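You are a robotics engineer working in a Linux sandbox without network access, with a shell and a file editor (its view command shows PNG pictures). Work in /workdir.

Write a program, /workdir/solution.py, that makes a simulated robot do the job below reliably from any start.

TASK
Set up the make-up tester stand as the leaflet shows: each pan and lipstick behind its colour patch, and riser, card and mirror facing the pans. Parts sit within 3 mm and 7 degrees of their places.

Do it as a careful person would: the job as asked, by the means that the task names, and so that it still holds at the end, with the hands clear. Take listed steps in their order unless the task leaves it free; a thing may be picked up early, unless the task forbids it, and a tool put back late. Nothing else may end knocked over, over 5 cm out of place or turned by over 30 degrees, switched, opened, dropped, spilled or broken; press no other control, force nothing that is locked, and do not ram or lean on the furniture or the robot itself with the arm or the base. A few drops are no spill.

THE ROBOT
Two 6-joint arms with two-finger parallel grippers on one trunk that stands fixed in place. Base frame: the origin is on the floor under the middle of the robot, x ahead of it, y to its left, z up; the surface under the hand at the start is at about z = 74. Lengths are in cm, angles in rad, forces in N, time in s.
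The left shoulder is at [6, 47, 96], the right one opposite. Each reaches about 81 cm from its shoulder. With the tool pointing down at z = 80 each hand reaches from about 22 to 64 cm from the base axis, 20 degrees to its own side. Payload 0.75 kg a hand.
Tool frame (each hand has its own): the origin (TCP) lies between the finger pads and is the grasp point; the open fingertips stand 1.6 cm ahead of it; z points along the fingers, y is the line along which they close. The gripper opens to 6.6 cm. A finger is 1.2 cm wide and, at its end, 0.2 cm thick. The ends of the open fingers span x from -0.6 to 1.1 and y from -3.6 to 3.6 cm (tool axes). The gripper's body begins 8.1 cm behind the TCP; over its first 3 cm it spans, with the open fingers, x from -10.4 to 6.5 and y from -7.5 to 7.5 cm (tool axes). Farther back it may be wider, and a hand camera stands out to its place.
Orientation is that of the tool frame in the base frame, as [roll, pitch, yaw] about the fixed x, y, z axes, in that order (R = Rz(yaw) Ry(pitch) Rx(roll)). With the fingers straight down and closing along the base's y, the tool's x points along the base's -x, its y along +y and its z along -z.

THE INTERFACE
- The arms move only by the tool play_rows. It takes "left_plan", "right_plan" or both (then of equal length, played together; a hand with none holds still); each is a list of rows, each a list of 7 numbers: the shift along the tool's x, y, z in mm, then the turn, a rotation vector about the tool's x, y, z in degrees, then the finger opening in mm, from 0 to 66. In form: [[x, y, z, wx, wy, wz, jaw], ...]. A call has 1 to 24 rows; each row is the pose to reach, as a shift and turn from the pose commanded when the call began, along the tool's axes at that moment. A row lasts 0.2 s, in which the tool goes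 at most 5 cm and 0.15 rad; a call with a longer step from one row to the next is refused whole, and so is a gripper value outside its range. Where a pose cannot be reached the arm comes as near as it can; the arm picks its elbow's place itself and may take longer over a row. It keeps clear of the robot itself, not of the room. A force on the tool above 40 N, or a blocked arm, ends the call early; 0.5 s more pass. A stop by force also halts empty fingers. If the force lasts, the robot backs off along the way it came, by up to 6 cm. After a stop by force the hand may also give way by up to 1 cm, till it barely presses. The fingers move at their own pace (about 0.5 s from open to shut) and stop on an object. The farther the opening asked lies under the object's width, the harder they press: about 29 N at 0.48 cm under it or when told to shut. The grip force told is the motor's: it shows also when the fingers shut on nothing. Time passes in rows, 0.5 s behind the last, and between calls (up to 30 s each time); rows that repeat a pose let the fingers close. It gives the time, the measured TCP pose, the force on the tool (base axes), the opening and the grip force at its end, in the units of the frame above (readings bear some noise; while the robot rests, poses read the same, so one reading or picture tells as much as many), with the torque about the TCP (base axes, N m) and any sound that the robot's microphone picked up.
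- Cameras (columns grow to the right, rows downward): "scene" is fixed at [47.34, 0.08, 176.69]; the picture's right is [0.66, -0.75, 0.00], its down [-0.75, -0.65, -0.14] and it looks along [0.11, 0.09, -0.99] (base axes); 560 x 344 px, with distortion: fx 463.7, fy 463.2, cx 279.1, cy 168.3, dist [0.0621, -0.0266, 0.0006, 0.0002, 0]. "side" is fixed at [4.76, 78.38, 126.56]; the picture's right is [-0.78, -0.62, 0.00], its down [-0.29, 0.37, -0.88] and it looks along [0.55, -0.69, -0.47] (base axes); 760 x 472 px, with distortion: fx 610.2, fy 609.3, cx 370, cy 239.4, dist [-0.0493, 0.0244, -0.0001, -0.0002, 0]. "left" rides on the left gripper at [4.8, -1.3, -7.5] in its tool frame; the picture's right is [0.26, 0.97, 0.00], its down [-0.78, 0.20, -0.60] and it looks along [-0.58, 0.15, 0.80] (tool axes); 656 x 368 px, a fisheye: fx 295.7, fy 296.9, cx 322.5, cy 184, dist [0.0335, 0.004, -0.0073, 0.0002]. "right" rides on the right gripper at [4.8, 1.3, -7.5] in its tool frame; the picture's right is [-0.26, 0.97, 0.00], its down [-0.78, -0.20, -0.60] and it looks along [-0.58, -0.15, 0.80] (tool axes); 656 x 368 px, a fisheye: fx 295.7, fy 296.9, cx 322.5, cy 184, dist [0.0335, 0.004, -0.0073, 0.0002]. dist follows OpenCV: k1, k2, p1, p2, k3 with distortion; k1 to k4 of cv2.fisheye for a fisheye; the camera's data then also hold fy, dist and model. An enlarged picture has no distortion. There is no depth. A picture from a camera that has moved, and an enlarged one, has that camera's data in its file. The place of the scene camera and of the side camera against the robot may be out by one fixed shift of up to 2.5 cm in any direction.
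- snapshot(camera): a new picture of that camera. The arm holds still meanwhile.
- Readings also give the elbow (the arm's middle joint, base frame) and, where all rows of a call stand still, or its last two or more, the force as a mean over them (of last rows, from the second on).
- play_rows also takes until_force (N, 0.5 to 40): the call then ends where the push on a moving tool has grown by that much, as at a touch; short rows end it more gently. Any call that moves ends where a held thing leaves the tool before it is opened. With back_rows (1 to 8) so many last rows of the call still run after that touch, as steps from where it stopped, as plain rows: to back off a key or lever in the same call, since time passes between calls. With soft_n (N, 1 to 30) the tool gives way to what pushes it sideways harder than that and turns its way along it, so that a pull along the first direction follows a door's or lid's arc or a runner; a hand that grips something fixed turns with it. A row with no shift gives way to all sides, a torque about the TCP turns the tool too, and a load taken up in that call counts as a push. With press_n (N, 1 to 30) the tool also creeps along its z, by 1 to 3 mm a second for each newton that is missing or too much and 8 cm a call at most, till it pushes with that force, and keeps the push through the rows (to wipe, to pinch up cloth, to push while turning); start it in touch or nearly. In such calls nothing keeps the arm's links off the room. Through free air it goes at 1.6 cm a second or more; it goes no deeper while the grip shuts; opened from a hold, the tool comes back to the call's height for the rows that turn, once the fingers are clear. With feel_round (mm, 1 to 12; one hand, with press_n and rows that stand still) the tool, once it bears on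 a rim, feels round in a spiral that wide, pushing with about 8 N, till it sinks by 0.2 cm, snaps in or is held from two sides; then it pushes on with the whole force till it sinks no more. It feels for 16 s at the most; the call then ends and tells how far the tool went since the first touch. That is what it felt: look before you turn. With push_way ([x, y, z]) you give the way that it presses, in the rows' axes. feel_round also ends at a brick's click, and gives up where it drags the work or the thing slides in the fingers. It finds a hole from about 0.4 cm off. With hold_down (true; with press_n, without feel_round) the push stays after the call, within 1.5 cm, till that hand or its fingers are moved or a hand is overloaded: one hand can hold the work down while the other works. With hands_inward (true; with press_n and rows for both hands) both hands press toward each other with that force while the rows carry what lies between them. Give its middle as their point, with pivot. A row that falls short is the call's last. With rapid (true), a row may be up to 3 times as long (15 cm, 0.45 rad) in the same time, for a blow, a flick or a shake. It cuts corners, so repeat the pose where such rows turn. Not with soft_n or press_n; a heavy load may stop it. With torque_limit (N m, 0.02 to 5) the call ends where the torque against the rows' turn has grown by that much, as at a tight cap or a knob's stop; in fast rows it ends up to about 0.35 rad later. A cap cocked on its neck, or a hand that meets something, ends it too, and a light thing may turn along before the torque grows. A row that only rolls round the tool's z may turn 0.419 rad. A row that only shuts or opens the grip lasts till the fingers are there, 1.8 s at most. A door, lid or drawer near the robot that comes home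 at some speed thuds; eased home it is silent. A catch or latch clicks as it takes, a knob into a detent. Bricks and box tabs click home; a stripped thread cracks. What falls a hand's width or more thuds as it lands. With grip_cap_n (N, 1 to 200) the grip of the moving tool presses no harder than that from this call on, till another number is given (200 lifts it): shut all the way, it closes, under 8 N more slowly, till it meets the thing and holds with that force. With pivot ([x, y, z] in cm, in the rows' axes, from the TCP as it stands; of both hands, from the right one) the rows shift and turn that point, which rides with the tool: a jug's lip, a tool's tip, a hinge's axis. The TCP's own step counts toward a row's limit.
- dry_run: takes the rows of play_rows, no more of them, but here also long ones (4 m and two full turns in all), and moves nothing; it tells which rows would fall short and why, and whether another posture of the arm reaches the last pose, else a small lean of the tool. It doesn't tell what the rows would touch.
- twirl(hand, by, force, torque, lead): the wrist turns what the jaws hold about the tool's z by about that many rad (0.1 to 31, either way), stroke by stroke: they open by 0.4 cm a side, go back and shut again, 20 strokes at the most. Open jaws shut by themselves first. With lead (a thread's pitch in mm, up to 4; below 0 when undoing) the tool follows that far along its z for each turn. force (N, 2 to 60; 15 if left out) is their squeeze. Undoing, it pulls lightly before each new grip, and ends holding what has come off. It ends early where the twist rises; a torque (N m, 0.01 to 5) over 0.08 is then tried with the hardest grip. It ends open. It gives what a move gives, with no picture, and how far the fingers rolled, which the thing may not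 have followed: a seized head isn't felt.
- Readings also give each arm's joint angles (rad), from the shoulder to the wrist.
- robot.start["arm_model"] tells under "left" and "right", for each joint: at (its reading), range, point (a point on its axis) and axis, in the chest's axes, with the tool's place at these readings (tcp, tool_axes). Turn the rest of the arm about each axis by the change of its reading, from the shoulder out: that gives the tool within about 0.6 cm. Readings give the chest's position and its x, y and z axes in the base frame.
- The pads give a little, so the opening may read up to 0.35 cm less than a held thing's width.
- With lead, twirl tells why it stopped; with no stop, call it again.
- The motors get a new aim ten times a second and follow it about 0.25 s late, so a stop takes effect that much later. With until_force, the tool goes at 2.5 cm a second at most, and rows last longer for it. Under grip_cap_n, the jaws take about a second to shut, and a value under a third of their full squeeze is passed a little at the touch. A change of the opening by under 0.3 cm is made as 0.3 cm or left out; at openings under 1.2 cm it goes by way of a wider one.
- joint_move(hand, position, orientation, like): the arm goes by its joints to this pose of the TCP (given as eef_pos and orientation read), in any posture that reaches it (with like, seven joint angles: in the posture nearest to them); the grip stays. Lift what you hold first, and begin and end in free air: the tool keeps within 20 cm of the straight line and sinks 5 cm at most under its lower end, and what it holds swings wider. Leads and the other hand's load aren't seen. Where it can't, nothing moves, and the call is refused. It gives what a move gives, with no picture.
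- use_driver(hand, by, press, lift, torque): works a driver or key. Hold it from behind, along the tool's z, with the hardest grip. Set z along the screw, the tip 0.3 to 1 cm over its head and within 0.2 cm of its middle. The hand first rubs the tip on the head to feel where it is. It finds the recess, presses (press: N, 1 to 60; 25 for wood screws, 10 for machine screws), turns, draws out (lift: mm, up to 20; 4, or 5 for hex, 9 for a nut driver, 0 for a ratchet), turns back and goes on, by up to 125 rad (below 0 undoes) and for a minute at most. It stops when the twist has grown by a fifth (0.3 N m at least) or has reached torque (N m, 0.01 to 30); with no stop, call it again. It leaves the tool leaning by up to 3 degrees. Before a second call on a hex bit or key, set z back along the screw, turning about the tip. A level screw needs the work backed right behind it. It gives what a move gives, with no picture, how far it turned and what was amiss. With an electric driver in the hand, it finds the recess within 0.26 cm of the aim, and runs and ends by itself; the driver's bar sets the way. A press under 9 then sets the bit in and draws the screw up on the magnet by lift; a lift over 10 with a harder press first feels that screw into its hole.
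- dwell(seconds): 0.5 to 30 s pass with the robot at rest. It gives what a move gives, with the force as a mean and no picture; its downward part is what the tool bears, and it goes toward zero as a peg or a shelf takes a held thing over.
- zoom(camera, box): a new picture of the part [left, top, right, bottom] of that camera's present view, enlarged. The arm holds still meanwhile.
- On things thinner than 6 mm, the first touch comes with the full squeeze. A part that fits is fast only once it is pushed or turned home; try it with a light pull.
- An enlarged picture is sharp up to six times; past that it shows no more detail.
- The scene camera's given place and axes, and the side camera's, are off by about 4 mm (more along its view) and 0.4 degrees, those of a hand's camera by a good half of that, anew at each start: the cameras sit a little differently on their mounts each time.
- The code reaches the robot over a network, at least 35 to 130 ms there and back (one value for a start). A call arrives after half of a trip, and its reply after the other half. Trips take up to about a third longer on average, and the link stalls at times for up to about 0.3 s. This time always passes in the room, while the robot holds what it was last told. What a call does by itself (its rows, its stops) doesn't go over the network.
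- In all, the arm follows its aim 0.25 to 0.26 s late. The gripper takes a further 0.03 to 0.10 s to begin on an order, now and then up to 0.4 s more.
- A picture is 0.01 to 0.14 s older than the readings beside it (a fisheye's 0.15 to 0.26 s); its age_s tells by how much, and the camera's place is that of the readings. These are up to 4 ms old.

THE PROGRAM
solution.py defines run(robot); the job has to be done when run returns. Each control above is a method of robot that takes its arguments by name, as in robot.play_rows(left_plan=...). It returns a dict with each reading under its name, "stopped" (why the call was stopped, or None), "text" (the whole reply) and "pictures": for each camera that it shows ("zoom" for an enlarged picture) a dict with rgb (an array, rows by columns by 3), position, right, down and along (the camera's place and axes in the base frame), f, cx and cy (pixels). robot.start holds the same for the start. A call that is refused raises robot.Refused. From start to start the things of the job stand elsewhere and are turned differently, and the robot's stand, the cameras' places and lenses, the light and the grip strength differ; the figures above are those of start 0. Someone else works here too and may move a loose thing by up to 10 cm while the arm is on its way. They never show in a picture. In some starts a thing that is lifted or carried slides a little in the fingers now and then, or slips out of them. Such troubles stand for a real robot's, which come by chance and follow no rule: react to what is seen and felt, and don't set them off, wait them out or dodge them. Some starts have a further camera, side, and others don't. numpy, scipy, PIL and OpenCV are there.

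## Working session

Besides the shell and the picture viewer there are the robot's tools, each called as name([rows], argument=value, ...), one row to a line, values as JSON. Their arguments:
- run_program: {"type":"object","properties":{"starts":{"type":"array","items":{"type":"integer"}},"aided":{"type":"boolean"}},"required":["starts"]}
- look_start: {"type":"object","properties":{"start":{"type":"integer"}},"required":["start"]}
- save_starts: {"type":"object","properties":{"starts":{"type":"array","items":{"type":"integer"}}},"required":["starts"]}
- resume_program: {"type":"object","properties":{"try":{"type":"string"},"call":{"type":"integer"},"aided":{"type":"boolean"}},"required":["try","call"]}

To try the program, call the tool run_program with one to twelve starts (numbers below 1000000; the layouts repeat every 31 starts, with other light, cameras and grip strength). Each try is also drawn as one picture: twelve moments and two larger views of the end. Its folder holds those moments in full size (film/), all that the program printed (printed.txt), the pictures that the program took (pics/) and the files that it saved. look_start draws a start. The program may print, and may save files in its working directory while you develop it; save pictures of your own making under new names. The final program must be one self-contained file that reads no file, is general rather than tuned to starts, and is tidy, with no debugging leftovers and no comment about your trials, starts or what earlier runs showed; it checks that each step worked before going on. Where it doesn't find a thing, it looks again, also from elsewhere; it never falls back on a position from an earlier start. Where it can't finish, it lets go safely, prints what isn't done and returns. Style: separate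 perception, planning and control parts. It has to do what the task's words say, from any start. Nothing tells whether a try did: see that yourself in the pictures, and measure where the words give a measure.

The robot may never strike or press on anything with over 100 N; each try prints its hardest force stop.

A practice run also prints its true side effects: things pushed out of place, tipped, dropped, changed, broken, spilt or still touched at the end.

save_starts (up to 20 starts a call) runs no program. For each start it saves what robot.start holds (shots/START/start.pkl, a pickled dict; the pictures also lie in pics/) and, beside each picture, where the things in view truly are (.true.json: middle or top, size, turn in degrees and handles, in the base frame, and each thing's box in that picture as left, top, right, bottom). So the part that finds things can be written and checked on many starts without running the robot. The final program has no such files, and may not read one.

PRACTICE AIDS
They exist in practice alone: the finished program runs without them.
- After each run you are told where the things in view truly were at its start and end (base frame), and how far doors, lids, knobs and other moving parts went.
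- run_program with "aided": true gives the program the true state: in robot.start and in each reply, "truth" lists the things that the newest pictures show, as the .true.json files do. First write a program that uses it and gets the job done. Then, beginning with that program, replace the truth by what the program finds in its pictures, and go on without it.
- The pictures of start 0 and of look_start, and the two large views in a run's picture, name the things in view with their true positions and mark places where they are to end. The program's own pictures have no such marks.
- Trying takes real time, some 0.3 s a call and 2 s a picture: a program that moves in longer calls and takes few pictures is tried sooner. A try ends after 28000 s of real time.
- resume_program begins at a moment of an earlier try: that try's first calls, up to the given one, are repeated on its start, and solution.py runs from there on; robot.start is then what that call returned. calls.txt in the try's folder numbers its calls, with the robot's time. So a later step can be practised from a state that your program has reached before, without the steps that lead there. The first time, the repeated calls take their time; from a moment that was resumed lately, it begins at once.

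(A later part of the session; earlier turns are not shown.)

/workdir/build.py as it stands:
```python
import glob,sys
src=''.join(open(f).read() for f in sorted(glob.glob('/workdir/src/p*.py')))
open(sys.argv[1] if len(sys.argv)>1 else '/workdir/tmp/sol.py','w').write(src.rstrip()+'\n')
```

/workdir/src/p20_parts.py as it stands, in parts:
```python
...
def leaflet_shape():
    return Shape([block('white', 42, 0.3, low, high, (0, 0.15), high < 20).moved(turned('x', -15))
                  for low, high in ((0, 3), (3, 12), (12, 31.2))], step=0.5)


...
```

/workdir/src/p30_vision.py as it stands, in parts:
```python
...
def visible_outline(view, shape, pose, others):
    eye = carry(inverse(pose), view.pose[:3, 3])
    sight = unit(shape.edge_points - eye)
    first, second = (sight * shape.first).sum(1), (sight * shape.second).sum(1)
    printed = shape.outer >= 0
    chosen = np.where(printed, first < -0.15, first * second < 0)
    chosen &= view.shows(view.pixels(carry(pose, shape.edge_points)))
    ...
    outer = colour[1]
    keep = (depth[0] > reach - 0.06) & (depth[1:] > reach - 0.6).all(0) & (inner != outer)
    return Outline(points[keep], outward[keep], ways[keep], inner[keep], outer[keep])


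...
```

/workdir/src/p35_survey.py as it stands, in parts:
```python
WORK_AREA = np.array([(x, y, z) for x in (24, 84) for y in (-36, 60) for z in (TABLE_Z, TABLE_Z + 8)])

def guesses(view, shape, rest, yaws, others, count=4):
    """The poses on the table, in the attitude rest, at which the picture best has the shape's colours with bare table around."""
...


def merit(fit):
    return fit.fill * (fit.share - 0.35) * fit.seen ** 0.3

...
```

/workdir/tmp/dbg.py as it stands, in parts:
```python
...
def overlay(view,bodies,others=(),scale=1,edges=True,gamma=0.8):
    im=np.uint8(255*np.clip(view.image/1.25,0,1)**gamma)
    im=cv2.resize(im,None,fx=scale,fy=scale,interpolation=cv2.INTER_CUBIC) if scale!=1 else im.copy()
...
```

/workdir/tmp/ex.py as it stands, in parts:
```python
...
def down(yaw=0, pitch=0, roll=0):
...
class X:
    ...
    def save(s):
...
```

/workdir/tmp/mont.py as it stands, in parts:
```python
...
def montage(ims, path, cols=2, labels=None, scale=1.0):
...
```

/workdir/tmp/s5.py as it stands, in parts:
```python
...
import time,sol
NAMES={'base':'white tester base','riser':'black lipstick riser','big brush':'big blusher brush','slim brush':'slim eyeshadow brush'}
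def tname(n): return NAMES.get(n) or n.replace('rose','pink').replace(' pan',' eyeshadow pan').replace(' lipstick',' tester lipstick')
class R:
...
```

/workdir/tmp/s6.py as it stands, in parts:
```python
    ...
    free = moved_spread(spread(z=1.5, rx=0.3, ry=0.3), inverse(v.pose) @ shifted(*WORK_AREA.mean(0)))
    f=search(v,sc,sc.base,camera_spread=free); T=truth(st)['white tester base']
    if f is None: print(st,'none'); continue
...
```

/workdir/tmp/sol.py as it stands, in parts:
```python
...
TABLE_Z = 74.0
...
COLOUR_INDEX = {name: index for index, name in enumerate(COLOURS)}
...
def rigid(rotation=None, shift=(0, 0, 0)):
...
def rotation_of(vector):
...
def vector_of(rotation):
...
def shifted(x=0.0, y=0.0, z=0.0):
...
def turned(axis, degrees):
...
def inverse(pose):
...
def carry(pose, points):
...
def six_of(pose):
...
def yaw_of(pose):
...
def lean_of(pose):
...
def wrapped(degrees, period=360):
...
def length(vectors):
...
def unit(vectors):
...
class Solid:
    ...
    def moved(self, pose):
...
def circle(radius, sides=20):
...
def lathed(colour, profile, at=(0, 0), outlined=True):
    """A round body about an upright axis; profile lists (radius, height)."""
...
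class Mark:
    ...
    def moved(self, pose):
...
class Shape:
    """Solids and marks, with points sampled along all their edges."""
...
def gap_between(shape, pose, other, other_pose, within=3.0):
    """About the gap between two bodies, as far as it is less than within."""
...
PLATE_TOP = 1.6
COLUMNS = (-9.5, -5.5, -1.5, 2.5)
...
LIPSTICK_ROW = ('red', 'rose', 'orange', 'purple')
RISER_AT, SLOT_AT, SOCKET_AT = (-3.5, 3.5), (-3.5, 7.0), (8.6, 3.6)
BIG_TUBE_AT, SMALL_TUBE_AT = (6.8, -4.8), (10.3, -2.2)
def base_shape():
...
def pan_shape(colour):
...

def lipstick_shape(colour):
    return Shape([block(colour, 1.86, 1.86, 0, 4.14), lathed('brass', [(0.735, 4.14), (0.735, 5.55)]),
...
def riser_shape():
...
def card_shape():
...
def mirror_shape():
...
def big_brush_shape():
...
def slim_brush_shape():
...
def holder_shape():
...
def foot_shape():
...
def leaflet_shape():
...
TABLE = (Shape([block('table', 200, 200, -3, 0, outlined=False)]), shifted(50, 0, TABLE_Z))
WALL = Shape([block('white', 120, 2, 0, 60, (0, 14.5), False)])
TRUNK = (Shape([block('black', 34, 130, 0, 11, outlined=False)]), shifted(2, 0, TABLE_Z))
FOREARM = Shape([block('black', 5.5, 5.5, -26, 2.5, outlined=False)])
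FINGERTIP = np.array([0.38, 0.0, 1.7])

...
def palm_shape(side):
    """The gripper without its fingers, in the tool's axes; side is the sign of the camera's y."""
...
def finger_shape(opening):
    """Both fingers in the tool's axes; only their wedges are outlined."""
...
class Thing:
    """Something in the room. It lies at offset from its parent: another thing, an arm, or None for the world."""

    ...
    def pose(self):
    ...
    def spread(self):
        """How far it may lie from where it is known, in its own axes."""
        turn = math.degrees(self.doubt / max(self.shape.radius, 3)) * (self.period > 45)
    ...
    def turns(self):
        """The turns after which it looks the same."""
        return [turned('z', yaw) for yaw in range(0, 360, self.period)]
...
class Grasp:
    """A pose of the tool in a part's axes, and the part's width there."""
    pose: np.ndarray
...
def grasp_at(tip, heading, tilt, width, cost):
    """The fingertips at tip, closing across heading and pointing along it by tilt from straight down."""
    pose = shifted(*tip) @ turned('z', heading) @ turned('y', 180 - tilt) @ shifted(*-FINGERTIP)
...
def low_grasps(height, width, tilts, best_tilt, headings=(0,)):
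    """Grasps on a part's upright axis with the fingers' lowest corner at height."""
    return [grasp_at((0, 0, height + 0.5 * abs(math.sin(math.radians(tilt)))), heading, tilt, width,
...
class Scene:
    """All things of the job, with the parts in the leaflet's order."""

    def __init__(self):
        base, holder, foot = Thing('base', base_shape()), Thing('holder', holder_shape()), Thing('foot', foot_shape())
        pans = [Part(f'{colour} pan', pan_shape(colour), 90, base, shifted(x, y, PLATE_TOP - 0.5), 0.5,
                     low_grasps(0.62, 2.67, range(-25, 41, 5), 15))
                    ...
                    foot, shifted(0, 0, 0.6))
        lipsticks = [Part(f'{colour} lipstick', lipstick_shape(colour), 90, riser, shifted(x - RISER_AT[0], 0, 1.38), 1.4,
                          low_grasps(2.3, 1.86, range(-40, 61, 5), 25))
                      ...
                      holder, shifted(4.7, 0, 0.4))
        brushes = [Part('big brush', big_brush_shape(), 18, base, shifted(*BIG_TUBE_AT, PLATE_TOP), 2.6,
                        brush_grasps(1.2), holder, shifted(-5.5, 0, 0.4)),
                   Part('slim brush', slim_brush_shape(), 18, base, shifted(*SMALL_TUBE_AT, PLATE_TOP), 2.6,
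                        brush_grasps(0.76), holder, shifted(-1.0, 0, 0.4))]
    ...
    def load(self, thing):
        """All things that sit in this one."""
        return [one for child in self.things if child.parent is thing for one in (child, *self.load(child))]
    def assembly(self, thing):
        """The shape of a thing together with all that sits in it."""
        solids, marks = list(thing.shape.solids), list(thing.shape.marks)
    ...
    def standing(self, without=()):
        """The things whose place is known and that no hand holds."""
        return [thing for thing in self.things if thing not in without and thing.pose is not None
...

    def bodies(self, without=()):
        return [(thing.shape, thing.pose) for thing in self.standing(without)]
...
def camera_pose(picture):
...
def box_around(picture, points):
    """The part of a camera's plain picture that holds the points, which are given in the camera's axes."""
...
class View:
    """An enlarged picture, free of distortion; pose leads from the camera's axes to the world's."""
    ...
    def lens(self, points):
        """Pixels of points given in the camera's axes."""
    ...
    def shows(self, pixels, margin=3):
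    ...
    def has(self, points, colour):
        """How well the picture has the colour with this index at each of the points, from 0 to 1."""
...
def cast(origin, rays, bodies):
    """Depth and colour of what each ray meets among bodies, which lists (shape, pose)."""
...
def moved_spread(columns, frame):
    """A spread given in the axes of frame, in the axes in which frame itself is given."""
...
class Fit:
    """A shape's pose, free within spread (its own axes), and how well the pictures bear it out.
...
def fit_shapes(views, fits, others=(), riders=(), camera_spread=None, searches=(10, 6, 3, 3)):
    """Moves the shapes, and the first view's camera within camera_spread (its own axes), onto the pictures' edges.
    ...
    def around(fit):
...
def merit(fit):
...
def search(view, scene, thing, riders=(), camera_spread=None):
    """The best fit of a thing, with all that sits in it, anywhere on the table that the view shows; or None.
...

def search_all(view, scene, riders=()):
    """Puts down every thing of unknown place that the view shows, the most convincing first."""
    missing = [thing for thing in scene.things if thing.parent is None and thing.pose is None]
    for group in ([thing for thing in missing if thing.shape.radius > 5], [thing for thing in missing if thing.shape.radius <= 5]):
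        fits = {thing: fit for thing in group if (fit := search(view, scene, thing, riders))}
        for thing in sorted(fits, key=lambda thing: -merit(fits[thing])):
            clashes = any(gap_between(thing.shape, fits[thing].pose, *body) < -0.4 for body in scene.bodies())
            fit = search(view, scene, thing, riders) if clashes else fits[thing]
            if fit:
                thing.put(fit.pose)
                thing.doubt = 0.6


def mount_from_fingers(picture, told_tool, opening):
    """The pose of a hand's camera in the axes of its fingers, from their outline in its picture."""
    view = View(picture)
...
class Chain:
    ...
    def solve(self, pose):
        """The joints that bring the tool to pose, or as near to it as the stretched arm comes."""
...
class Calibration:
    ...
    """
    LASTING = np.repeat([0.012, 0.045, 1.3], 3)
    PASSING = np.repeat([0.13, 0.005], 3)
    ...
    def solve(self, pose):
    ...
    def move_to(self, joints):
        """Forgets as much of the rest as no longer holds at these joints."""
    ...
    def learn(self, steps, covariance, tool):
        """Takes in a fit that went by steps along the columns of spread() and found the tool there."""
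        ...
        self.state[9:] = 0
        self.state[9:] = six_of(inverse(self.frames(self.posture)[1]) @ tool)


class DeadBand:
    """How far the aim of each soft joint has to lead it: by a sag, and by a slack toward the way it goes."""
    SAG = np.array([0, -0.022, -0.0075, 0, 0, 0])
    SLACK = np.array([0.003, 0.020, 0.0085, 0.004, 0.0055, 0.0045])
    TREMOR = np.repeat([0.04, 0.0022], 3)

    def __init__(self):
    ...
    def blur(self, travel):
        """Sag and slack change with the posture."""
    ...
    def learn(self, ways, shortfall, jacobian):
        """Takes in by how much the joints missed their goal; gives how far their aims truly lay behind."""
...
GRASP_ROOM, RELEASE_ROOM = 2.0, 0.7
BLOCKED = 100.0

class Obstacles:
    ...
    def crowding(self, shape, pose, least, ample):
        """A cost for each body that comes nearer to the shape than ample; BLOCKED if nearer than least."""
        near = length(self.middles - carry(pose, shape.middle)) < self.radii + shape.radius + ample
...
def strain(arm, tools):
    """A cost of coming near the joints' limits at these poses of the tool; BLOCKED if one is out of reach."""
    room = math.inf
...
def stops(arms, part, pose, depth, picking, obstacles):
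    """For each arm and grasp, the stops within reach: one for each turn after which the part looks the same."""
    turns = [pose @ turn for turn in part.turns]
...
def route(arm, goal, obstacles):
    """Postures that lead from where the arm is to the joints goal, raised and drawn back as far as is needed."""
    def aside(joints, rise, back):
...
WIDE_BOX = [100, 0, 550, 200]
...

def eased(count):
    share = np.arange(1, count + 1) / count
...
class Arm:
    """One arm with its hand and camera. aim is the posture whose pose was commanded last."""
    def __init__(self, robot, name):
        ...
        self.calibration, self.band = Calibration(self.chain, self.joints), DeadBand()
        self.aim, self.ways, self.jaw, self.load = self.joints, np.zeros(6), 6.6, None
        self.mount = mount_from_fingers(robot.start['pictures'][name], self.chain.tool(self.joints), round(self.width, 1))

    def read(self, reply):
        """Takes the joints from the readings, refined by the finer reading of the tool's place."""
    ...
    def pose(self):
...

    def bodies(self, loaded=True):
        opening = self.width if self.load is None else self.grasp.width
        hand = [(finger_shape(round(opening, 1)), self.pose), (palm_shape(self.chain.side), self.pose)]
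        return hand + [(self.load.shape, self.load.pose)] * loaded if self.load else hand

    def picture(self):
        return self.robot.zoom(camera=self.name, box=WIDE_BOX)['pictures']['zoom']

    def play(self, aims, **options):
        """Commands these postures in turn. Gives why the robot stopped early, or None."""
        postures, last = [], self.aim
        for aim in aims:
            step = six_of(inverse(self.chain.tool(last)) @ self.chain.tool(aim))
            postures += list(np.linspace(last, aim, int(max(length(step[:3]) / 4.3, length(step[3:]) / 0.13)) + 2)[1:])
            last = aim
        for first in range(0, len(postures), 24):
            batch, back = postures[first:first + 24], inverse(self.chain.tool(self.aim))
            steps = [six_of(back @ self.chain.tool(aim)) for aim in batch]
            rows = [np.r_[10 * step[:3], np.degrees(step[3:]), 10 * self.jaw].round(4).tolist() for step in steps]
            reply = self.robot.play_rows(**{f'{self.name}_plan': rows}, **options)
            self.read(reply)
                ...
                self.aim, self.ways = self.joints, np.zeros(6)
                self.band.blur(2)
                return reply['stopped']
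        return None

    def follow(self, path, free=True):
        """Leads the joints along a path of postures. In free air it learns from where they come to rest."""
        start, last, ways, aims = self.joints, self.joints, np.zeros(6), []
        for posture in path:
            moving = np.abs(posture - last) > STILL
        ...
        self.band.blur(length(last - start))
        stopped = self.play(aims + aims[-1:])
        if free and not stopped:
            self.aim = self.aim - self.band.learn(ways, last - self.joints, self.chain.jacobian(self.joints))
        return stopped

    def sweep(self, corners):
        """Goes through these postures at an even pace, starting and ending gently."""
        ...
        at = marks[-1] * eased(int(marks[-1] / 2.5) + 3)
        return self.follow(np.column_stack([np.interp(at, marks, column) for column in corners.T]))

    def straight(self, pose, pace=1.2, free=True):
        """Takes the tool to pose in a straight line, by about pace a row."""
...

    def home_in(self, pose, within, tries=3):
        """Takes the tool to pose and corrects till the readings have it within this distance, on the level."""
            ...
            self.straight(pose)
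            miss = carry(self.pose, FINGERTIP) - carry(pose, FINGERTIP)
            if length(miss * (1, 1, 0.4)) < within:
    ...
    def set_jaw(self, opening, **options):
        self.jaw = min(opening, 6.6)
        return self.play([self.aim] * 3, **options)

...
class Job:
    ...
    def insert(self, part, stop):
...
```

View /workdir/tmp/m.png

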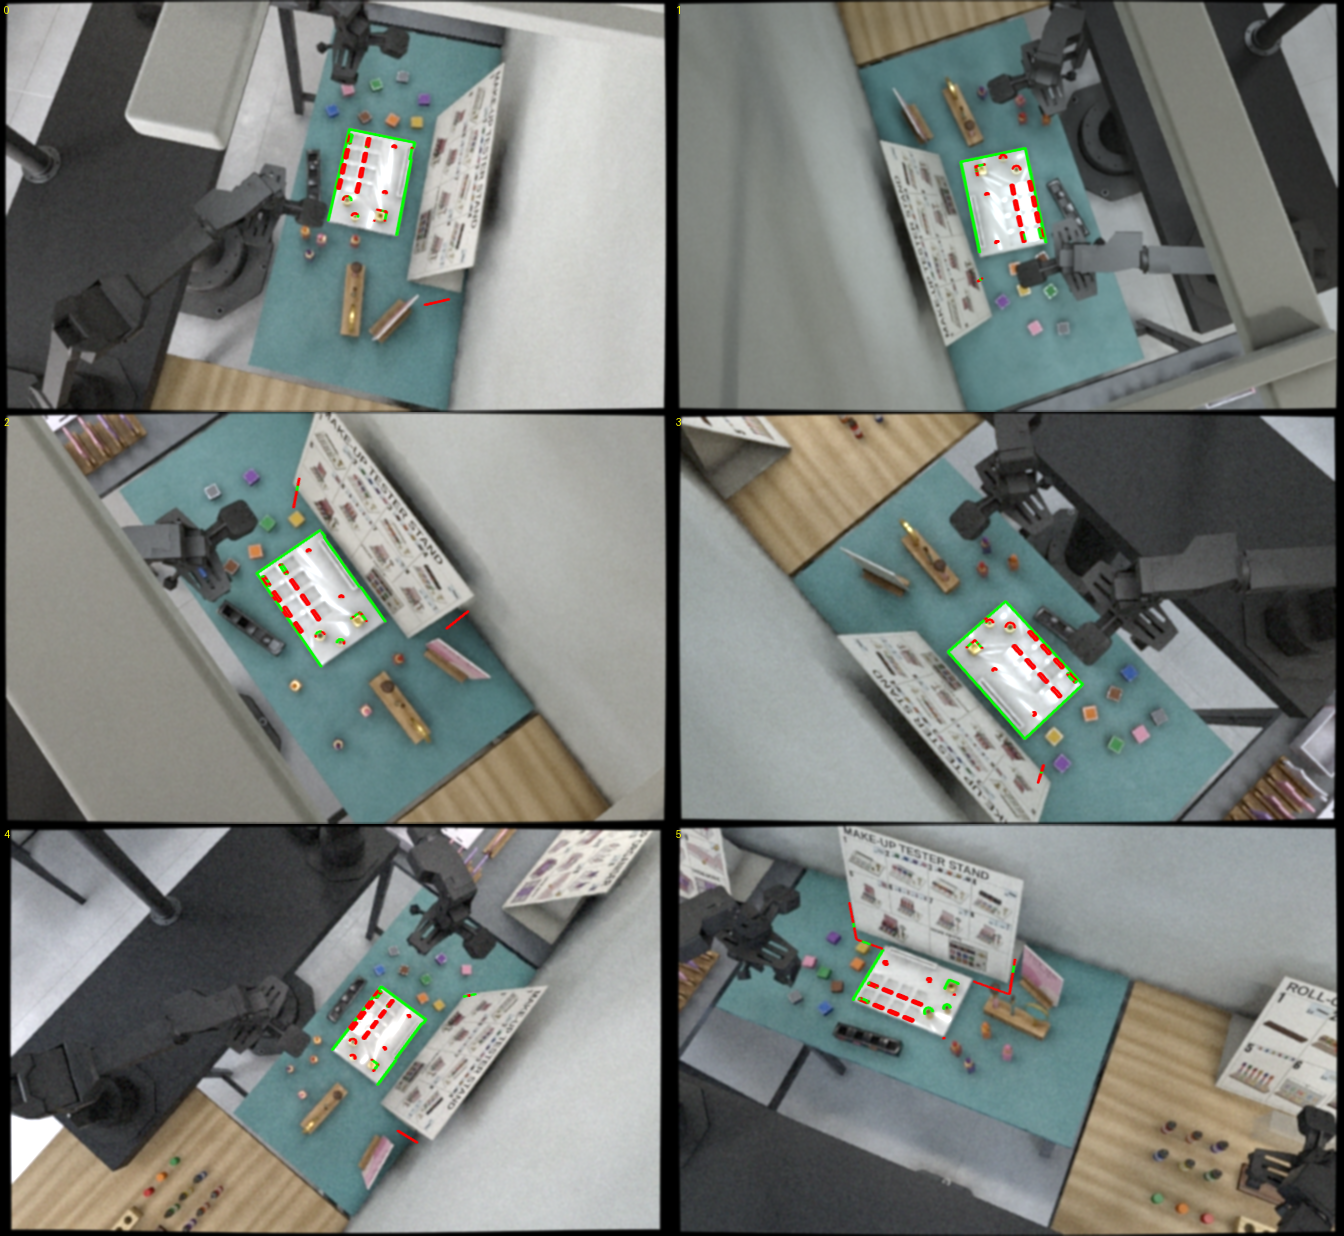

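```bash
cd /workdir; cat > /tmp/new.py <<'E'
def guesses(view, shape, rest, yaws, others, count=4):
    """The poses on the table, in the attitude rest, at which the picture best shows the shape's colours with table around."""
    core, eye = carry(rest, shape.solids[0].points.mean(0)), view.pose[:3, 3]
    footprint = carry(rest, shape.solids[0].points)[:, :2] - core[:2]
    size = length(footprint).max()
    rim = ConvexHull(np.vstack([footprint + step for step in circle(0.7, 8)]))
    rim = rim.points[np.r_[rim.vertices, rim.vertices[0]]]
    along = np.r_[0, np.cumsum(length(np.diff(rim, axis=0)))]
    ring = np.column_stack([np.interp(np.linspace(0, along[-1], 33), along, column) for column in rim.T])
    outward = np.column_stack([unit(np.diff(ring, axis=0))[:, ::-1] * (1, -1), np.zeros(32)])
    ring = np.column_stack([(ring[1:] + ring[:-1]) / 2 + core[:2], np.zeros(32)])

    step = 0.5 if size < 3 else 1.0
    grid = np.mgrid[WORK_AREA[0, 0]:WORK_AREA[-1, 0]:step, WORK_AREA[0, 1]:WORK_AREA[-1, 1]:step].reshape(2, -1).T
    cores = np.column_stack([grid, np.full(len(grid), TABLE_Z + core[2])])
    fillers, colours = carry(rest, shape.fillers[:40]), shape.filler_colours[:40]
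    cores = cores[np.max([view.has(cores, colour) for colour in set(colours)], axis=0) > 0.4]
    places = cores[cast(eye, unit(cores - eye), others)[0] > length(cores - eye)] - (0, 0, core[2])

    frames, scores = [turned('z', yaw) @ shifted(*-core[:2]) for yaw in yaws], []
    for frame in frames:
        facing = unit(eye - places) @ frame[:3, :3] @ outward.T > -0.1
        bare = view.has(places[:, None] + carry(frame, ring), COLOUR_INDEX['table'])
        scores.append(view.has(places[:, None] + carry(frame, fillers), colours).mean(1) ** 2
                      * (0.3 + (bare * facing).sum(1) / facing.sum(1)))
    scores, poses = np.array(scores), []
    while len(poses) < count and scores.max(initial=0) > 0.1:
        turn, place = np.unravel_index(np.argmax(scores), scores.shape)
        poses.append(shifted(*places[place]) @ frames[turn] @ rest)
        scores[np.ix_(np.abs(wrapped(yaws - yaws[turn])) < 40, length(places - places[place]) < 1 + 0.15 * size)] = 0
    return poses


E
python3 - <<'E'
p='/workdir/src/p35_survey.py'; s=open(p).read()
a=s.index('def guesses'); b=s.index('def merit')
s=s[:a]+open('/tmp/new.py').read()+s[b:]
open(p,'w').write(s)
p='/workdir/src/p20_parts.py'; s=open(p).read()
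s=s.replace("((0, 3), (3, 12), (12, 31.2))","((0.1, 3), (3, 12), (12, 31.2))")
open(p,'w').write(s)
E
python3 build.py; cd tmp; python3 s6.py | sed 's/np.float..//g; s/array//' | awk '{ $2="";$3=""; print }' | paste - - | cut -c1-220
```

```text
0   ] -0.2 0.58 0.92 1.5s (([12.3, 0.9]), -91, (0.92), (0.9)) 0.2s	1   -0.1] 0.4 0.61 0.91 1.4s None 0.2s
2   -0.5 0.54 0.88 1.7s None 0.2s	3   0.1 0.56 0.90 1.5s (([ 26.5, -27.8]), -90, (0.61), (0.99)) 0.2s
4  	5   -1. ] 0.8 0.56 0.88 1.5s (([11.4, 4.9]), -91, (0.9), (0.95)) 0.2s
6   -1.8] -0.1 0.54 0.90 1.4s (([ 25.2, -21.1]), -92, (0.58), (0.9)) 0.2s	7   0.5 0.50 0.89 1.4s None 0.2s
8   0.4 0.55 0.92 1.5s (([12.3, 6.3]), -84, (0.58), (0.92)) 0.2s	9   0.1 0.55 0.93 1.5s (([9.9, 2.9]), -90, (1.0), (0.93)) 0.2s
10   0.3 0.55 0.88 1.5s (([13.3, 2. ]), -90, (0.62), (0.92)) 0.2s	11   -0.0 0.52 0.91 1.3s None 0.2s
12   0.0 0.58 0.91 1.3s (([10.9, 4.2]), -92, (0.94), (0.85)) 0.2s	13   0.7 0.58 0.90 1.4s (([ 9.8, -0.4]), -86, (0.66), (0.91)) 0.2s
14   -0.5 0.58 0.89 1.7s (([12.7, 0.1]), -88, (1.0), (0.94)) 0.3s	15  
16  	17   -1.3] 0.0 0.48 0.88 1.4s None 0.2s
18   -0.1 0.57 0.86 1.7s (([10.7, 4.1]), -90, (0.89), (0.91)) 0.2s	19   -0.5 0.53 0.90 1.5s (([10.6, 0.8]), -90, (0.9), (0.94)) 0.3s
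20  	21   0.4 0.60 0.89 1.7s None 0.2s
22   0.5 0.62 0.90 1.5s (([9.7, 2.9]), -93, (0.88), (0.91)) 0.2s	23   -0.2] -0.1 0.54 0.92 1.6s (([11.1, 4.4]), -91, (1.0), (0.9)) 0.2s
24   0.9 0.50 0.91 1.4s None 0.2s	25   -0.0 0.57 0.94 1.6s (([11.9, 2.6]), -91, (1.0), (0.88)) 0.3s
26   -1. ] -0.4 0.59 0.88 1.4s (([11.1, 2.7]), -88, (1.0), (0.95)) 0.2s	27   -0.6 0.54 0.89 1.5s (([12.6, 3.5]), -90, (0.75), (0.94)) 0.2s
28  	29   -1.1] -0.8 0.61 0.91 1.4s (([10.1, 5.6]), -94, (0.88), (0.93)) 0.2s
30   ] -0.2 0.56 0.92 1.4s None 0.2s	31   -0.3 0.56 0.91 1.5s (([12.3, 1.1]), -91, (0.94), (0.9)) 0.2s
32   0.8 0.55 0.91 1.4s None 0.2s	33   -1.1] 0.1 0.51 0.87 1.5s (([12.4, 5.6]), -90, (1.0), (0.95)) 0.2s
34  	35   -1.1] 0.4 0.61 0.92 1.4s (([11.9, 2. ]), -86, (0.88), (0.91)) 0.2s
36  	37   -0.1 0.46 0.89 1.3s None 0.2s
38   -0.7] 0.7 0.60 0.89 1.3s (([10.7, 4.3]), -91, (1.0), (0.95)) 0.2s	39   0.1 0.60 0.93 1.4s None 0.2s
```

```bash
cd /workdir; python3 - <<'E'
p='/workdir/src/p30_vision.py'; s=open(p).read()
s=s.replace("(depth[1:] > reach - 0.6).all(0)","(depth[1:] > reach * (1 - 10 / view.focal) - 0.3).all(0)")
open(p,'w').write(s)
E
python3 build.py; cd tmp; python3 s6.py | sed 's/np.float..//g; s/array//; s/^\([0-9]*\) \[[^]]*\]/\1/' | paste - - | cut -c1-220
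```

```text
0 -0.3 0.61 0.91 1.4s (([12.3,  1. ]), -91, (1.0), (0.9)) 0.2s	1 0.4 0.59 0.91 1.2s (([10.7, -0.2]), -90, (0.61), (0.93)) 0.2s
2 -0.2 0.58 0.90 1.4s (([12.8,  5.4]), -90, (0.99), (0.95)) 0.2s	3 0.0 0.57 0.91 1.3s (([12.6, -5.8]), -90, (0.59), (0.94)) 0.2s
4 none	5 0.8 0.56 0.88 1.5s (([11.3,  4.6]), -90, (1.0), (0.95)) 0.2s
6 -0.1 0.55 0.91 1.5s (([11.2,  1.7]), -91, (0.67), (0.93)) 0.2s	7 0.6 0.52 0.90 1.5s (([11.1,  3.8]), -90, (0.97), (0.95)) 0.2s
8 0.4 0.58 0.92 1.5s (([11.3, 11. ]), -89, (0.62), (0.96)) 0.2s	9 0.1 0.58 0.93 1.5s (([10.,  3.]), -90, (1.0), (0.92)) 0.2s
10 0.4 0.59 0.89 1.6s (([13.3,  6.4]), -90, (0.6), (0.98)) 0.3s	11 -0.1 0.50 0.91 1.4s None 0.2s
12 -0.1 0.58 0.91 1.4s (([11.1,  3.2]), -89, (0.99), (0.88)) 0.2s	13 0.7 0.55 0.90 1.4s (([10.2,  0.8]), -90, (1.0), (0.94)) 0.2s
14 -0.5 0.54 0.89 1.7s (([12.8, -2.8]), -88, (0.6), (0.94)) 0.3s	15 none
16 none	17 0.2 0.57 0.90 1.4s (([11.4, -1.6]), -90, (0.66), (0.97)) 0.2s
18 -0.2 0.63 0.86 1.7s (([10.7,  4. ]), -90, (0.79), (0.91)) 0.3s	19 -0.1 0.65 0.90 1.6s (([10.6, -0.9]), -90, (0.68), (0.95)) 0.3s
20 none	21 0.3 0.61 0.89 1.8s None 0.2s
22 0.6 0.62 0.90 1.5s (([9.8, 2.3]), -90, (1.0), (0.93)) 0.2s	23 0.1 0.65 0.92 1.6s (([11.1,  4.2]), -91, (0.82), (0.91)) 0.3s
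24 0.8 0.47 0.91 1.6s (([ 27. , -27.8]), -91, (0.5), (1.0)) 0.2s	25 0.1 0.63 0.93 1.7s (([11.9,  2.5]), -91, (0.85), (0.88)) 0.3s
26 -0.2 0.59 0.88 1.4s (([11. ,  2.9]), -90, (1.0), (0.93)) 0.2s	27 -0.7 0.61 0.90 1.6s (([12.5,  3.5]), -90, (0.74), (0.93)) 0.3s
28 none	29 -0.6 0.62 0.91 1.5s (([10.3,  5.1]), -91, (1.0), (0.94)) 0.2s
30 -0.2 0.57 0.92 1.5s (([12.7,  5. ]), -90, (0.9), (0.95)) 0.2s	31 -0.1 0.65 0.91 1.6s (([12.3,  0.8]), -91, (0.79), (0.9)) 0.2s
32 0.8 0.56 0.91 1.5s None 0.2s	33 0.2 0.54 0.88 1.5s (([12.8,  5.8]), -91, (1.0), (0.94)) 0.2s
34 -0.5 0.52 0.91 1.4s (([12.5, -0.5]), -91, (0.96), (0.93)) 0.2s	35 0.5 0.62 0.92 1.4s (([12.2,  2.7]), -90, (1.0), (0.92)) 0.2s
36 0.4 0.56 0.86 1.3s (([11.4,  4.4]), -90, (0.9), (0.92)) 0.2s	37 0.3 0.57 0.91 1.3s (([-22. ,   5.8]), -87, (0.88), (0.77)) 0.2s
38 0.7 0.57 0.89 1.3s (([11.,  4.]), -90, (1.0), (0.95)) 0.2s	39 0.2 0.64 0.93 1.4s (([11.5,  8.5]), -90, (0.99), (0.9)) 0.2s
```

```bash
cd /workdir; python3 - <<'E'
p='/workdir/src/p35_survey.py'; s=open(p).read()
s=s.replace("yaws, others, count=4):","yaws, others):").replace("while len(poses) < count and","while len(poses) < 3 + size ** 2 / 30 and").replace("< 1 + 0.15 * size)","< 1.2 + 0.08 * size)")
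open(p,'w').write(s)
E
python3 build.py; cd tmp; python3 s6.py | sed 's/np.float..//g; s/array//; s/^\([0-9]*\) \[[^]]*\]/\1/' | cut -d' ' -f1,3,5- | paste - - - | cut -c1-220
```

```text
0 0.61 1.8s (([12.3,  1. ]), -91, (1.0), (0.9)) 0.4s	1 0.59 1.6s (([10.7,  2.6]), -90, (1.0), (0.94)) 0.3s	2 0.58 1.8s (([12.8,  5.4]), -90, (0.99), (0.95)) 0.4s
3 0.57 1.7s (([12.6, -0.6]), -90, (0.87), (0.95)) 0.4s	4 0.45 1.9s (([12.3,  2.9]), -90, (0.81), (0.92)) 0.4s	5 0.56 1.9s (([11.3,  4.6]), -90, (1.0), (0.95)) 0.4s
6 0.55 1.8s (([11.2,  2.5]), -91, (0.99), (0.94)) 0.4s	7 0.52 1.9s (([11.1,  3.8]), -90, (0.97), (0.95)) 0.5s	8 0.58 1.9s (([11.3,  8.2]), -89, (1.0), (0.93)) 0.4s
9 0.58 1.9s (([10.,  3.]), -90, (1.0), (0.92)) 0.4s	10 0.59 2.1s (([13.3,  3.1]), -90, (1.0), (0.93)) 0.5s	11 0.50 2.0s (([12. ,  3.6]), -90, (1.0), (0.94)) 0.4s
12 0.58 1.9s (([11.1,  3.2]), -89, (0.99), (0.88)) 0.4s	13 0.55 2.0s (([10.2,  0.8]), -90, (1.0), (0.94)) 0.6s	14 0.54 2.9s (([12.7,  0.1]), -88, (1.0), (0.94)) 0.5s
15	16	17 0.57 2.1s (([11.4, -0.1]), -89, (0.93), (0.96)) 0.5s
18 0.63 3.2s (([10.7,  4. ]), -90, (0.79), (0.91)) 0.8s	19 0.65 2.6s (([10.6,  1. ]), -90, (0.81), (0.94)) 0.5s	20
21 0.61 2.3s None 0.5s	22 0.62 2.2s (([9.8, 2.3]), -90, (1.0), (0.93)) 0.5s	23 0.65 2.3s (([11.1,  4.2]), -91, (0.82), (0.91)) 0.5s
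24 0.47 2.3s (([12.5,  2.2]), -90, (1.0), (0.92)) 0.4s	25 0.63 2.1s (([11.9,  2.5]), -91, (0.84), (0.88)) 0.5s	26 0.59 1.9s (([11. ,  2.9]), -90, (1.0), (0.93)) 0.5s
27 0.61 2.0s (([12.5,  1.6]), -90, (0.92), (0.91)) 0.4s	28	29 0.62 1.9s (([10.3,  5.1]), -91, (1.0), (0.94)) 0.4s
30 0.57 1.9s (([12.7,  5.1]), -90, (0.9), (0.95)) 0.4s	31 0.65 2.0s (([12.3,  1.5]), -91, (0.81), (0.9)) 0.4s	32 0.56 1.9s (([10.8,  2.5]), -90, (0.91), (0.95)) 0.4s
33 0.54 2.0s (([12.8,  5.8]), -91, (1.0), (0.94)) 0.4s	34 0.52 1.9s (([12.5, -0.5]), -91, (0.96), (0.93)) 0.4s	35 0.62 1.9s (([12.2,  2.7]), -90, (1.0), (0.92)) 0.4s
36 0.56 1.7s (([11.4,  4.4]), -90, (0.9), (0.92)) 0.4s	37 0.58 1.6s (([11.2,  2.4]), -91, (0.98), (0.95)) 0.3s	38 0.57 1.7s (([11.,  4.]), -90, (1.0), (0.95)) 0.4s
39 0.65 1.7s (([11.5,  8.5]), -90, (0.99), (0.9)) 0.4s		
```

```bash
cd /workdir; cat > src/p25_things.py <<'E'
class Thing:
    """Something in the room. It lies at offset from its parent: another thing, an arm, or None for the world."""

    def __init__(self, name, shape, period=360, parent=None, offset=None):
        self.name, self.shape, self.period = name, shape, period
        self.parent, self.offset = parent, offset
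        self.doubt, self.yaws = 0.2, np.arange(0, period, 15 if shape.radius < 5 else 7.5)

    @property
    def pose(self):
        if self.parent is None:
            return self.offset
        return None if self.parent.pose is None else self.parent.pose @ self.offset

    def put(self, pose, parent=None):
        self.parent, self.offset = parent, pose if parent is None else inverse(parent.pose) @ pose

    @property
    def root(self):
        """The thing that stands on the table and bears this one."""
        return self.parent.root if isinstance(self.parent, Thing) else self

    @property
    def spread(self):
        """How far it may lie from where it is known, in its own axes."""
        doubt, lean = max(self.doubt, self.root.doubt), 0 if self.parent is None else 1.5
        turn = math.degrees(doubt / max(self.shape.radius, 3)) * (self.period > 45)
        return spread(doubt, doubt, 0.05 * lean, lean, lean, turn)

    @property
    def turns(self):
        """The turns after which it looks the same."""
        return [turned('z', yaw) for yaw in range(0, 360, self.period)]


@dataclass(eq=False)
class Seat:
    """A place for a part: a pose in the axes of host, or of the world if that is None, sunk in by depth."""
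    host: Thing
    offset: np.ndarray
    depth: float = 0.0

    @property
    def pose(self):
        return self.offset if self.host is None else self.host.pose @ self.offset

    def turned(self, turn):
        return Seat(self.host, self.offset @ turn, self.depth)


@dataclass(eq=False)
class Grasp:
    """A pose of the tool in a part's axes, and the part's width there."""
    pose: np.ndarray
    width: float
    cost: float


def grasp_at(tip, heading, tilt, width, cost):
    """The fingertips at tip, closing across heading and pointing along it by tilt from straight down."""
    pose = shifted(*tip) @ turned('z', heading) @ turned('y', 180 - tilt) @ shifted(*-FINGERTIP)
    return Grasp(pose, width, cost)


def low_grasps(height, width, tilts, best_tilt, headings=(0,)):
    """Grasps on a part's upright axis with the fingers' lowest corner at height."""
    return [grasp_at((0, 0, height + 0.5 * abs(math.sin(math.radians(tilt)))), heading, tilt, width,
                     abs(tilt - best_tilt) / 40 + 0.5 * (tilt < 0)) for heading in headings for tilt in tilts]


def card_grasps():
    return [grasp_at((x, 0, z), heading, tilt, 0.3, abs(x) / 12 + (11.5 - z) / 10 + abs(tilt) / 120)
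            for x in (-4.5, -2.5, 0, 2.5, 4.5) for z in (11.5, 9) for heading in (0, 180) for tilt in range(-90, 91, 15)]


def mirror_grasps():
    on_stem = [grasp_at((0, 0, z), heading, tilt, 0.8, abs(tilt - 45) / 60 + abs(z - 5) / 5)
               for z in (4, 5, 6) for heading in (0, 90, 180, 270) for tilt in (-75, -60, -45, *range(35, 90, 7))]
    on_disc = [grasp_at(carry(turned('z', heading) @ turned('y', -tilt), (0, 0, 0.8)) + (0, 0, 9.9), heading, tilt,
                        0.65, 0.5 + abs(tilt) / 120) for heading in (0, 180) for tilt in range(-90, 91, 15)]
    return on_stem + on_disc


def brush_grasps(width):
    return [grasp_at((0, 0, z), 0, tilt, width, abs(tilt - 40) / 60 + abs(z - 5) / 6 + 0.5 * (tilt < 0))
            for z in (4, 5, 6, 7.3) for tilt in (-60, -45, *range(30, 80, 6))]


class Part(Thing):
    """A thing that belongs at the seat home. One that cannot stand alone waits at the seat stand."""

    def __init__(self, name, shape, period, grasps, home, stand=None):
        super().__init__(name, shape, period, *((stand.host, stand.offset) if stand else ()))
        self.grasps, self.home, self.stand, self.done = grasps, home, stand, False

    @property
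    def seat(self):
        """Where it rests now."""
        depth = max([seat.depth for seat in (self.home, self.stand) if seat and seat.host is self.parent], default=0)
        return Seat(self.parent, self.offset, depth)


class Scene:
    """All things of the job, with the parts in the leaflet's order."""

    def __init__(self):
        base, leaflet = Thing('base', base_shape()), Thing('leaflet', leaflet_shape())
        holder, foot = Thing('holder', holder_shape()), Thing('foot', foot_shape())
        pans = [Part(f'{colour} pan', pan_shape(colour), 90, low_grasps(0.62, 2.67, range(-25, 41, 5), 15),
                     Seat(base, shifted(x, y, PLATE_TOP - 0.5), 0.5))
                for y, colours in PAN_ROWS for x, colour in reversed(list(zip(COLUMNS, colours)))]
        riser = Part('riser', riser_shape(), 360, low_grasps(1.0, 3.4, range(-45, 46, 5), 10, (0, 180)),
                     Seat(base, shifted(*RISER_AT, PLATE_TOP), 0.8))
        card = Part('card', card_shape(), 360, card_grasps(), Seat(base, shifted(*SLOT_AT, PLATE_TOP), 1.4),
                    Seat(foot, shifted(0, 0, 0.6), 1.8))
        lipsticks = [Part(f'{colour} lipstick', lipstick_shape(colour), 90, low_grasps(2.3, 1.86, range(-40, 61, 5), 25),
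                          Seat(riser, shifted(x - RISER_AT[0], 0, 1.38), 1.4))
                     for x, colour in reversed(list(zip(COLUMNS, LIPSTICK_ROW)))]
        mirror = Part('mirror', mirror_shape(), 360, mirror_grasps(), Seat(base, shifted(*SOCKET_AT, PLATE_TOP), 1.97),
                      Seat(holder, shifted(4.7, 0, 0.4), 2.6))
        brushes = [Part('big brush', big_brush_shape(), 18, brush_grasps(1.2),
                        Seat(base, shifted(*BIG_TUBE_AT, PLATE_TOP), 2.6), Seat(holder, shifted(-5.5, 0, 0.4), 2.6)),
                   Part('slim brush', slim_brush_shape(), 18, brush_grasps(0.76),
                        Seat(base, shifted(*SMALL_TUBE_AT, PLATE_TOP), 2.6), Seat(holder, shifted(-1.0, 0, 0.4), 2.6))]
        base.doubt, leaflet.yaws = 0, np.arange(-105, -74, 5)
        self.base, self.leaflet, self.trodden = base, leaflet, []
        self.parts = [*pans, riser, card, *lipsticks, mirror, *brushes]
        self.things = [base, leaflet, holder, foot, *self.parts]

    @property
    def missing(self):
        return [thing for thing in self.things if thing.parent is None and thing.pose is None]

    def settle(self, thing, pose):
        """Notes that a thing stands on the table at pose, and so that there is table under it."""
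        thing.put(pose)
        thing.doubt = 0.6 * (thing is not self.base)
        self.trodden += list(carry(pose, thing.shape.solids[0].points)[:, :2])

    def load(self, thing):
        """All things that sit in this one."""
        return [one for child in self.things if child.parent is thing for one in (child, *self.load(child))]

    def assembly(self, thing):
        """The shape of a thing together with all that sits in it."""
        solids, marks = list(thing.shape.solids), list(thing.shape.marks)
        for child in self.things:
            if child.parent is thing:
                inner = self.assembly(child)
                solids += [solid.moved(child.offset) for solid in inner.solids]
                marks += [mark.moved(child.offset) for mark in inner.marks]
        return thing.shape if len(solids) == len(thing.shape.solids) else Shape(solids, marks)

    def standing(self, without=()):
        """The things whose place is known and that no hand holds."""
        return [thing for thing in self.things if thing not in without and thing.pose is not None and thing.root.parent is None]

    def bodies(self, without=()):
        return [(thing.shape, thing.pose) for thing in self.standing(without)]


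E
python3 - <<'E'
p='/workdir/src/p35_survey.py'; s=open(p).read()
a=s.index('def search_all')
s=s[:a]+'''def search_all(view, scene, riders=()):
    """Notes every missing thing that the view shows: the large ones first, and of these the most convincing."""
    for large in (True, False):
        fits = {thing: fit for thing in scene.missing
                if (thing.shape.radius > 5) == large and (fit := search(view, scene, thing, riders))}
        for thing in sorted(fits, key=lambda thing: -merit(fits[thing])):
            clashes = any(gap_between(thing.shape, fits[thing].pose, *body) < -0.4 for body in scene.bodies())
            fit = search(view, scene, thing, riders) if clashes else fits[thing]
            if fit:
                scene.settle(thing, fit.pose)


'''
open(p,'w').write(s)
p='/workdir/src/p45_calibration.py'; s=open(p).read()
s=s.replace('''        self.state[9:] = six_of(inverse(self.frames(self.posture)[1]) @ tool)
''','''        self.state[9:] = six_of(inverse(self.frames(self.posture)[1]) @ tool)

    def learn_pose(self, tool):
        """Takes in a rough measurement of the tool's pose."""
        sizes = np.repeat([0.3, 0.01], 3)
        slopes, miss = self.spread() / sizes[:, None], six_of(inverse(self.frames(self.posture)[1]) @ tool) / sizes
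        covariance = np.linalg.inv(slopes.T @ slopes + np.eye(15))
        self.learn(covariance @ slopes.T @ miss, covariance, tool)
''').replace("LASTING = np.repeat([0.012, 0.045, 1.3], 3)","LASTING = np.r_[0.02, 0.012, 0.012, 0.045, 0.045, 0.045, 1.8, 1.8, 1.0]")
open(p,'w').write(s)
E
cat > src/p38_look.py <<'E'
def mount_from_fingers(picture, told_tool, opening):
    """The pose of a hand's camera in the axes of its fingers, from their outline in its picture."""
    view = View(picture)
    view.pose = inverse(told_tool) @ view.pose
    fit_shapes([view], [Fit(finger_shape(opening), np.eye(4))], camera_spread=spread(0.2, 0.2, 0.3, 0.2, 0.2, 0.2),
               searches=(16, 10, 6, 3, 3))
    return view.pose


def riders_of(arm):
    """The arm's hand and load in the axes of its camera."""
    to_camera = inverse(arm.pose @ arm.mount)
    return [(shape, to_camera @ pose) for shape, pose in arm.bodies()]


def camera_play(arm):
    return moved_spread(arm.calibration.spread(), inverse(arm.mount))


def in_sight(view, thing):
    points = carry(inverse(view.pose) @ thing.pose, thing.shape.fillers)
    return (view.shows(view.lens(points)) & (points[:, 2] > 1)).any()


def anchor(view, arm, scene):
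    """Finds the base in the arm's view, however far off the arm's readings are, and calibrates the arm on it."""
    base = scene.base
    fit = search(view, scene, base, riders_of(arm), camera_play(arm))
    if fit is None:
        return False
    if base.pose is None:
        scene.settle(base, fit.pose)
    if abs(wrapped(yaw_of(fit.pose) - yaw_of(base.pose))) > 90:
        base.put(base.pose @ turned('z', 180))
    arm.calibration.learn_pose(base.pose @ inverse(fit.pose) @ view.pose @ inverse(arm.mount))
    view.pose = arm.pose @ arm.mount
    return True


def align(view, arm, scene, others=(), searches=(14, 8, 4, 3)):
    """Brings the arm's calibration and all standing things in its view up to date; gives the fit of each."""
    fits = {thing: Fit(thing.shape, thing.pose, thing.spread) for thing in scene.standing() if in_sight(view, thing)}
    steps, covariance = fit_shapes([view], list(fits.values()), [TABLE, *others], riders_of(arm), camera_play(arm), searches)
    base = fits.get(scene.base)
    if any(fit.good for fit in fits.values()) and not (base and base.seen > 80 and not base.good):
        arm.calibration.learn(steps, covariance, view.pose @ inverse(arm.mount))
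        for thing, fit in fits.items():
            if fit.good and not getattr(thing, 'done', False):
                thing.put(fit.pose, thing.parent)
                thing.doubt = min(thing.doubt, 0.3)
    view.pose = arm.pose @ arm.mount
    return fits


def fit_part(views, part, play, others):
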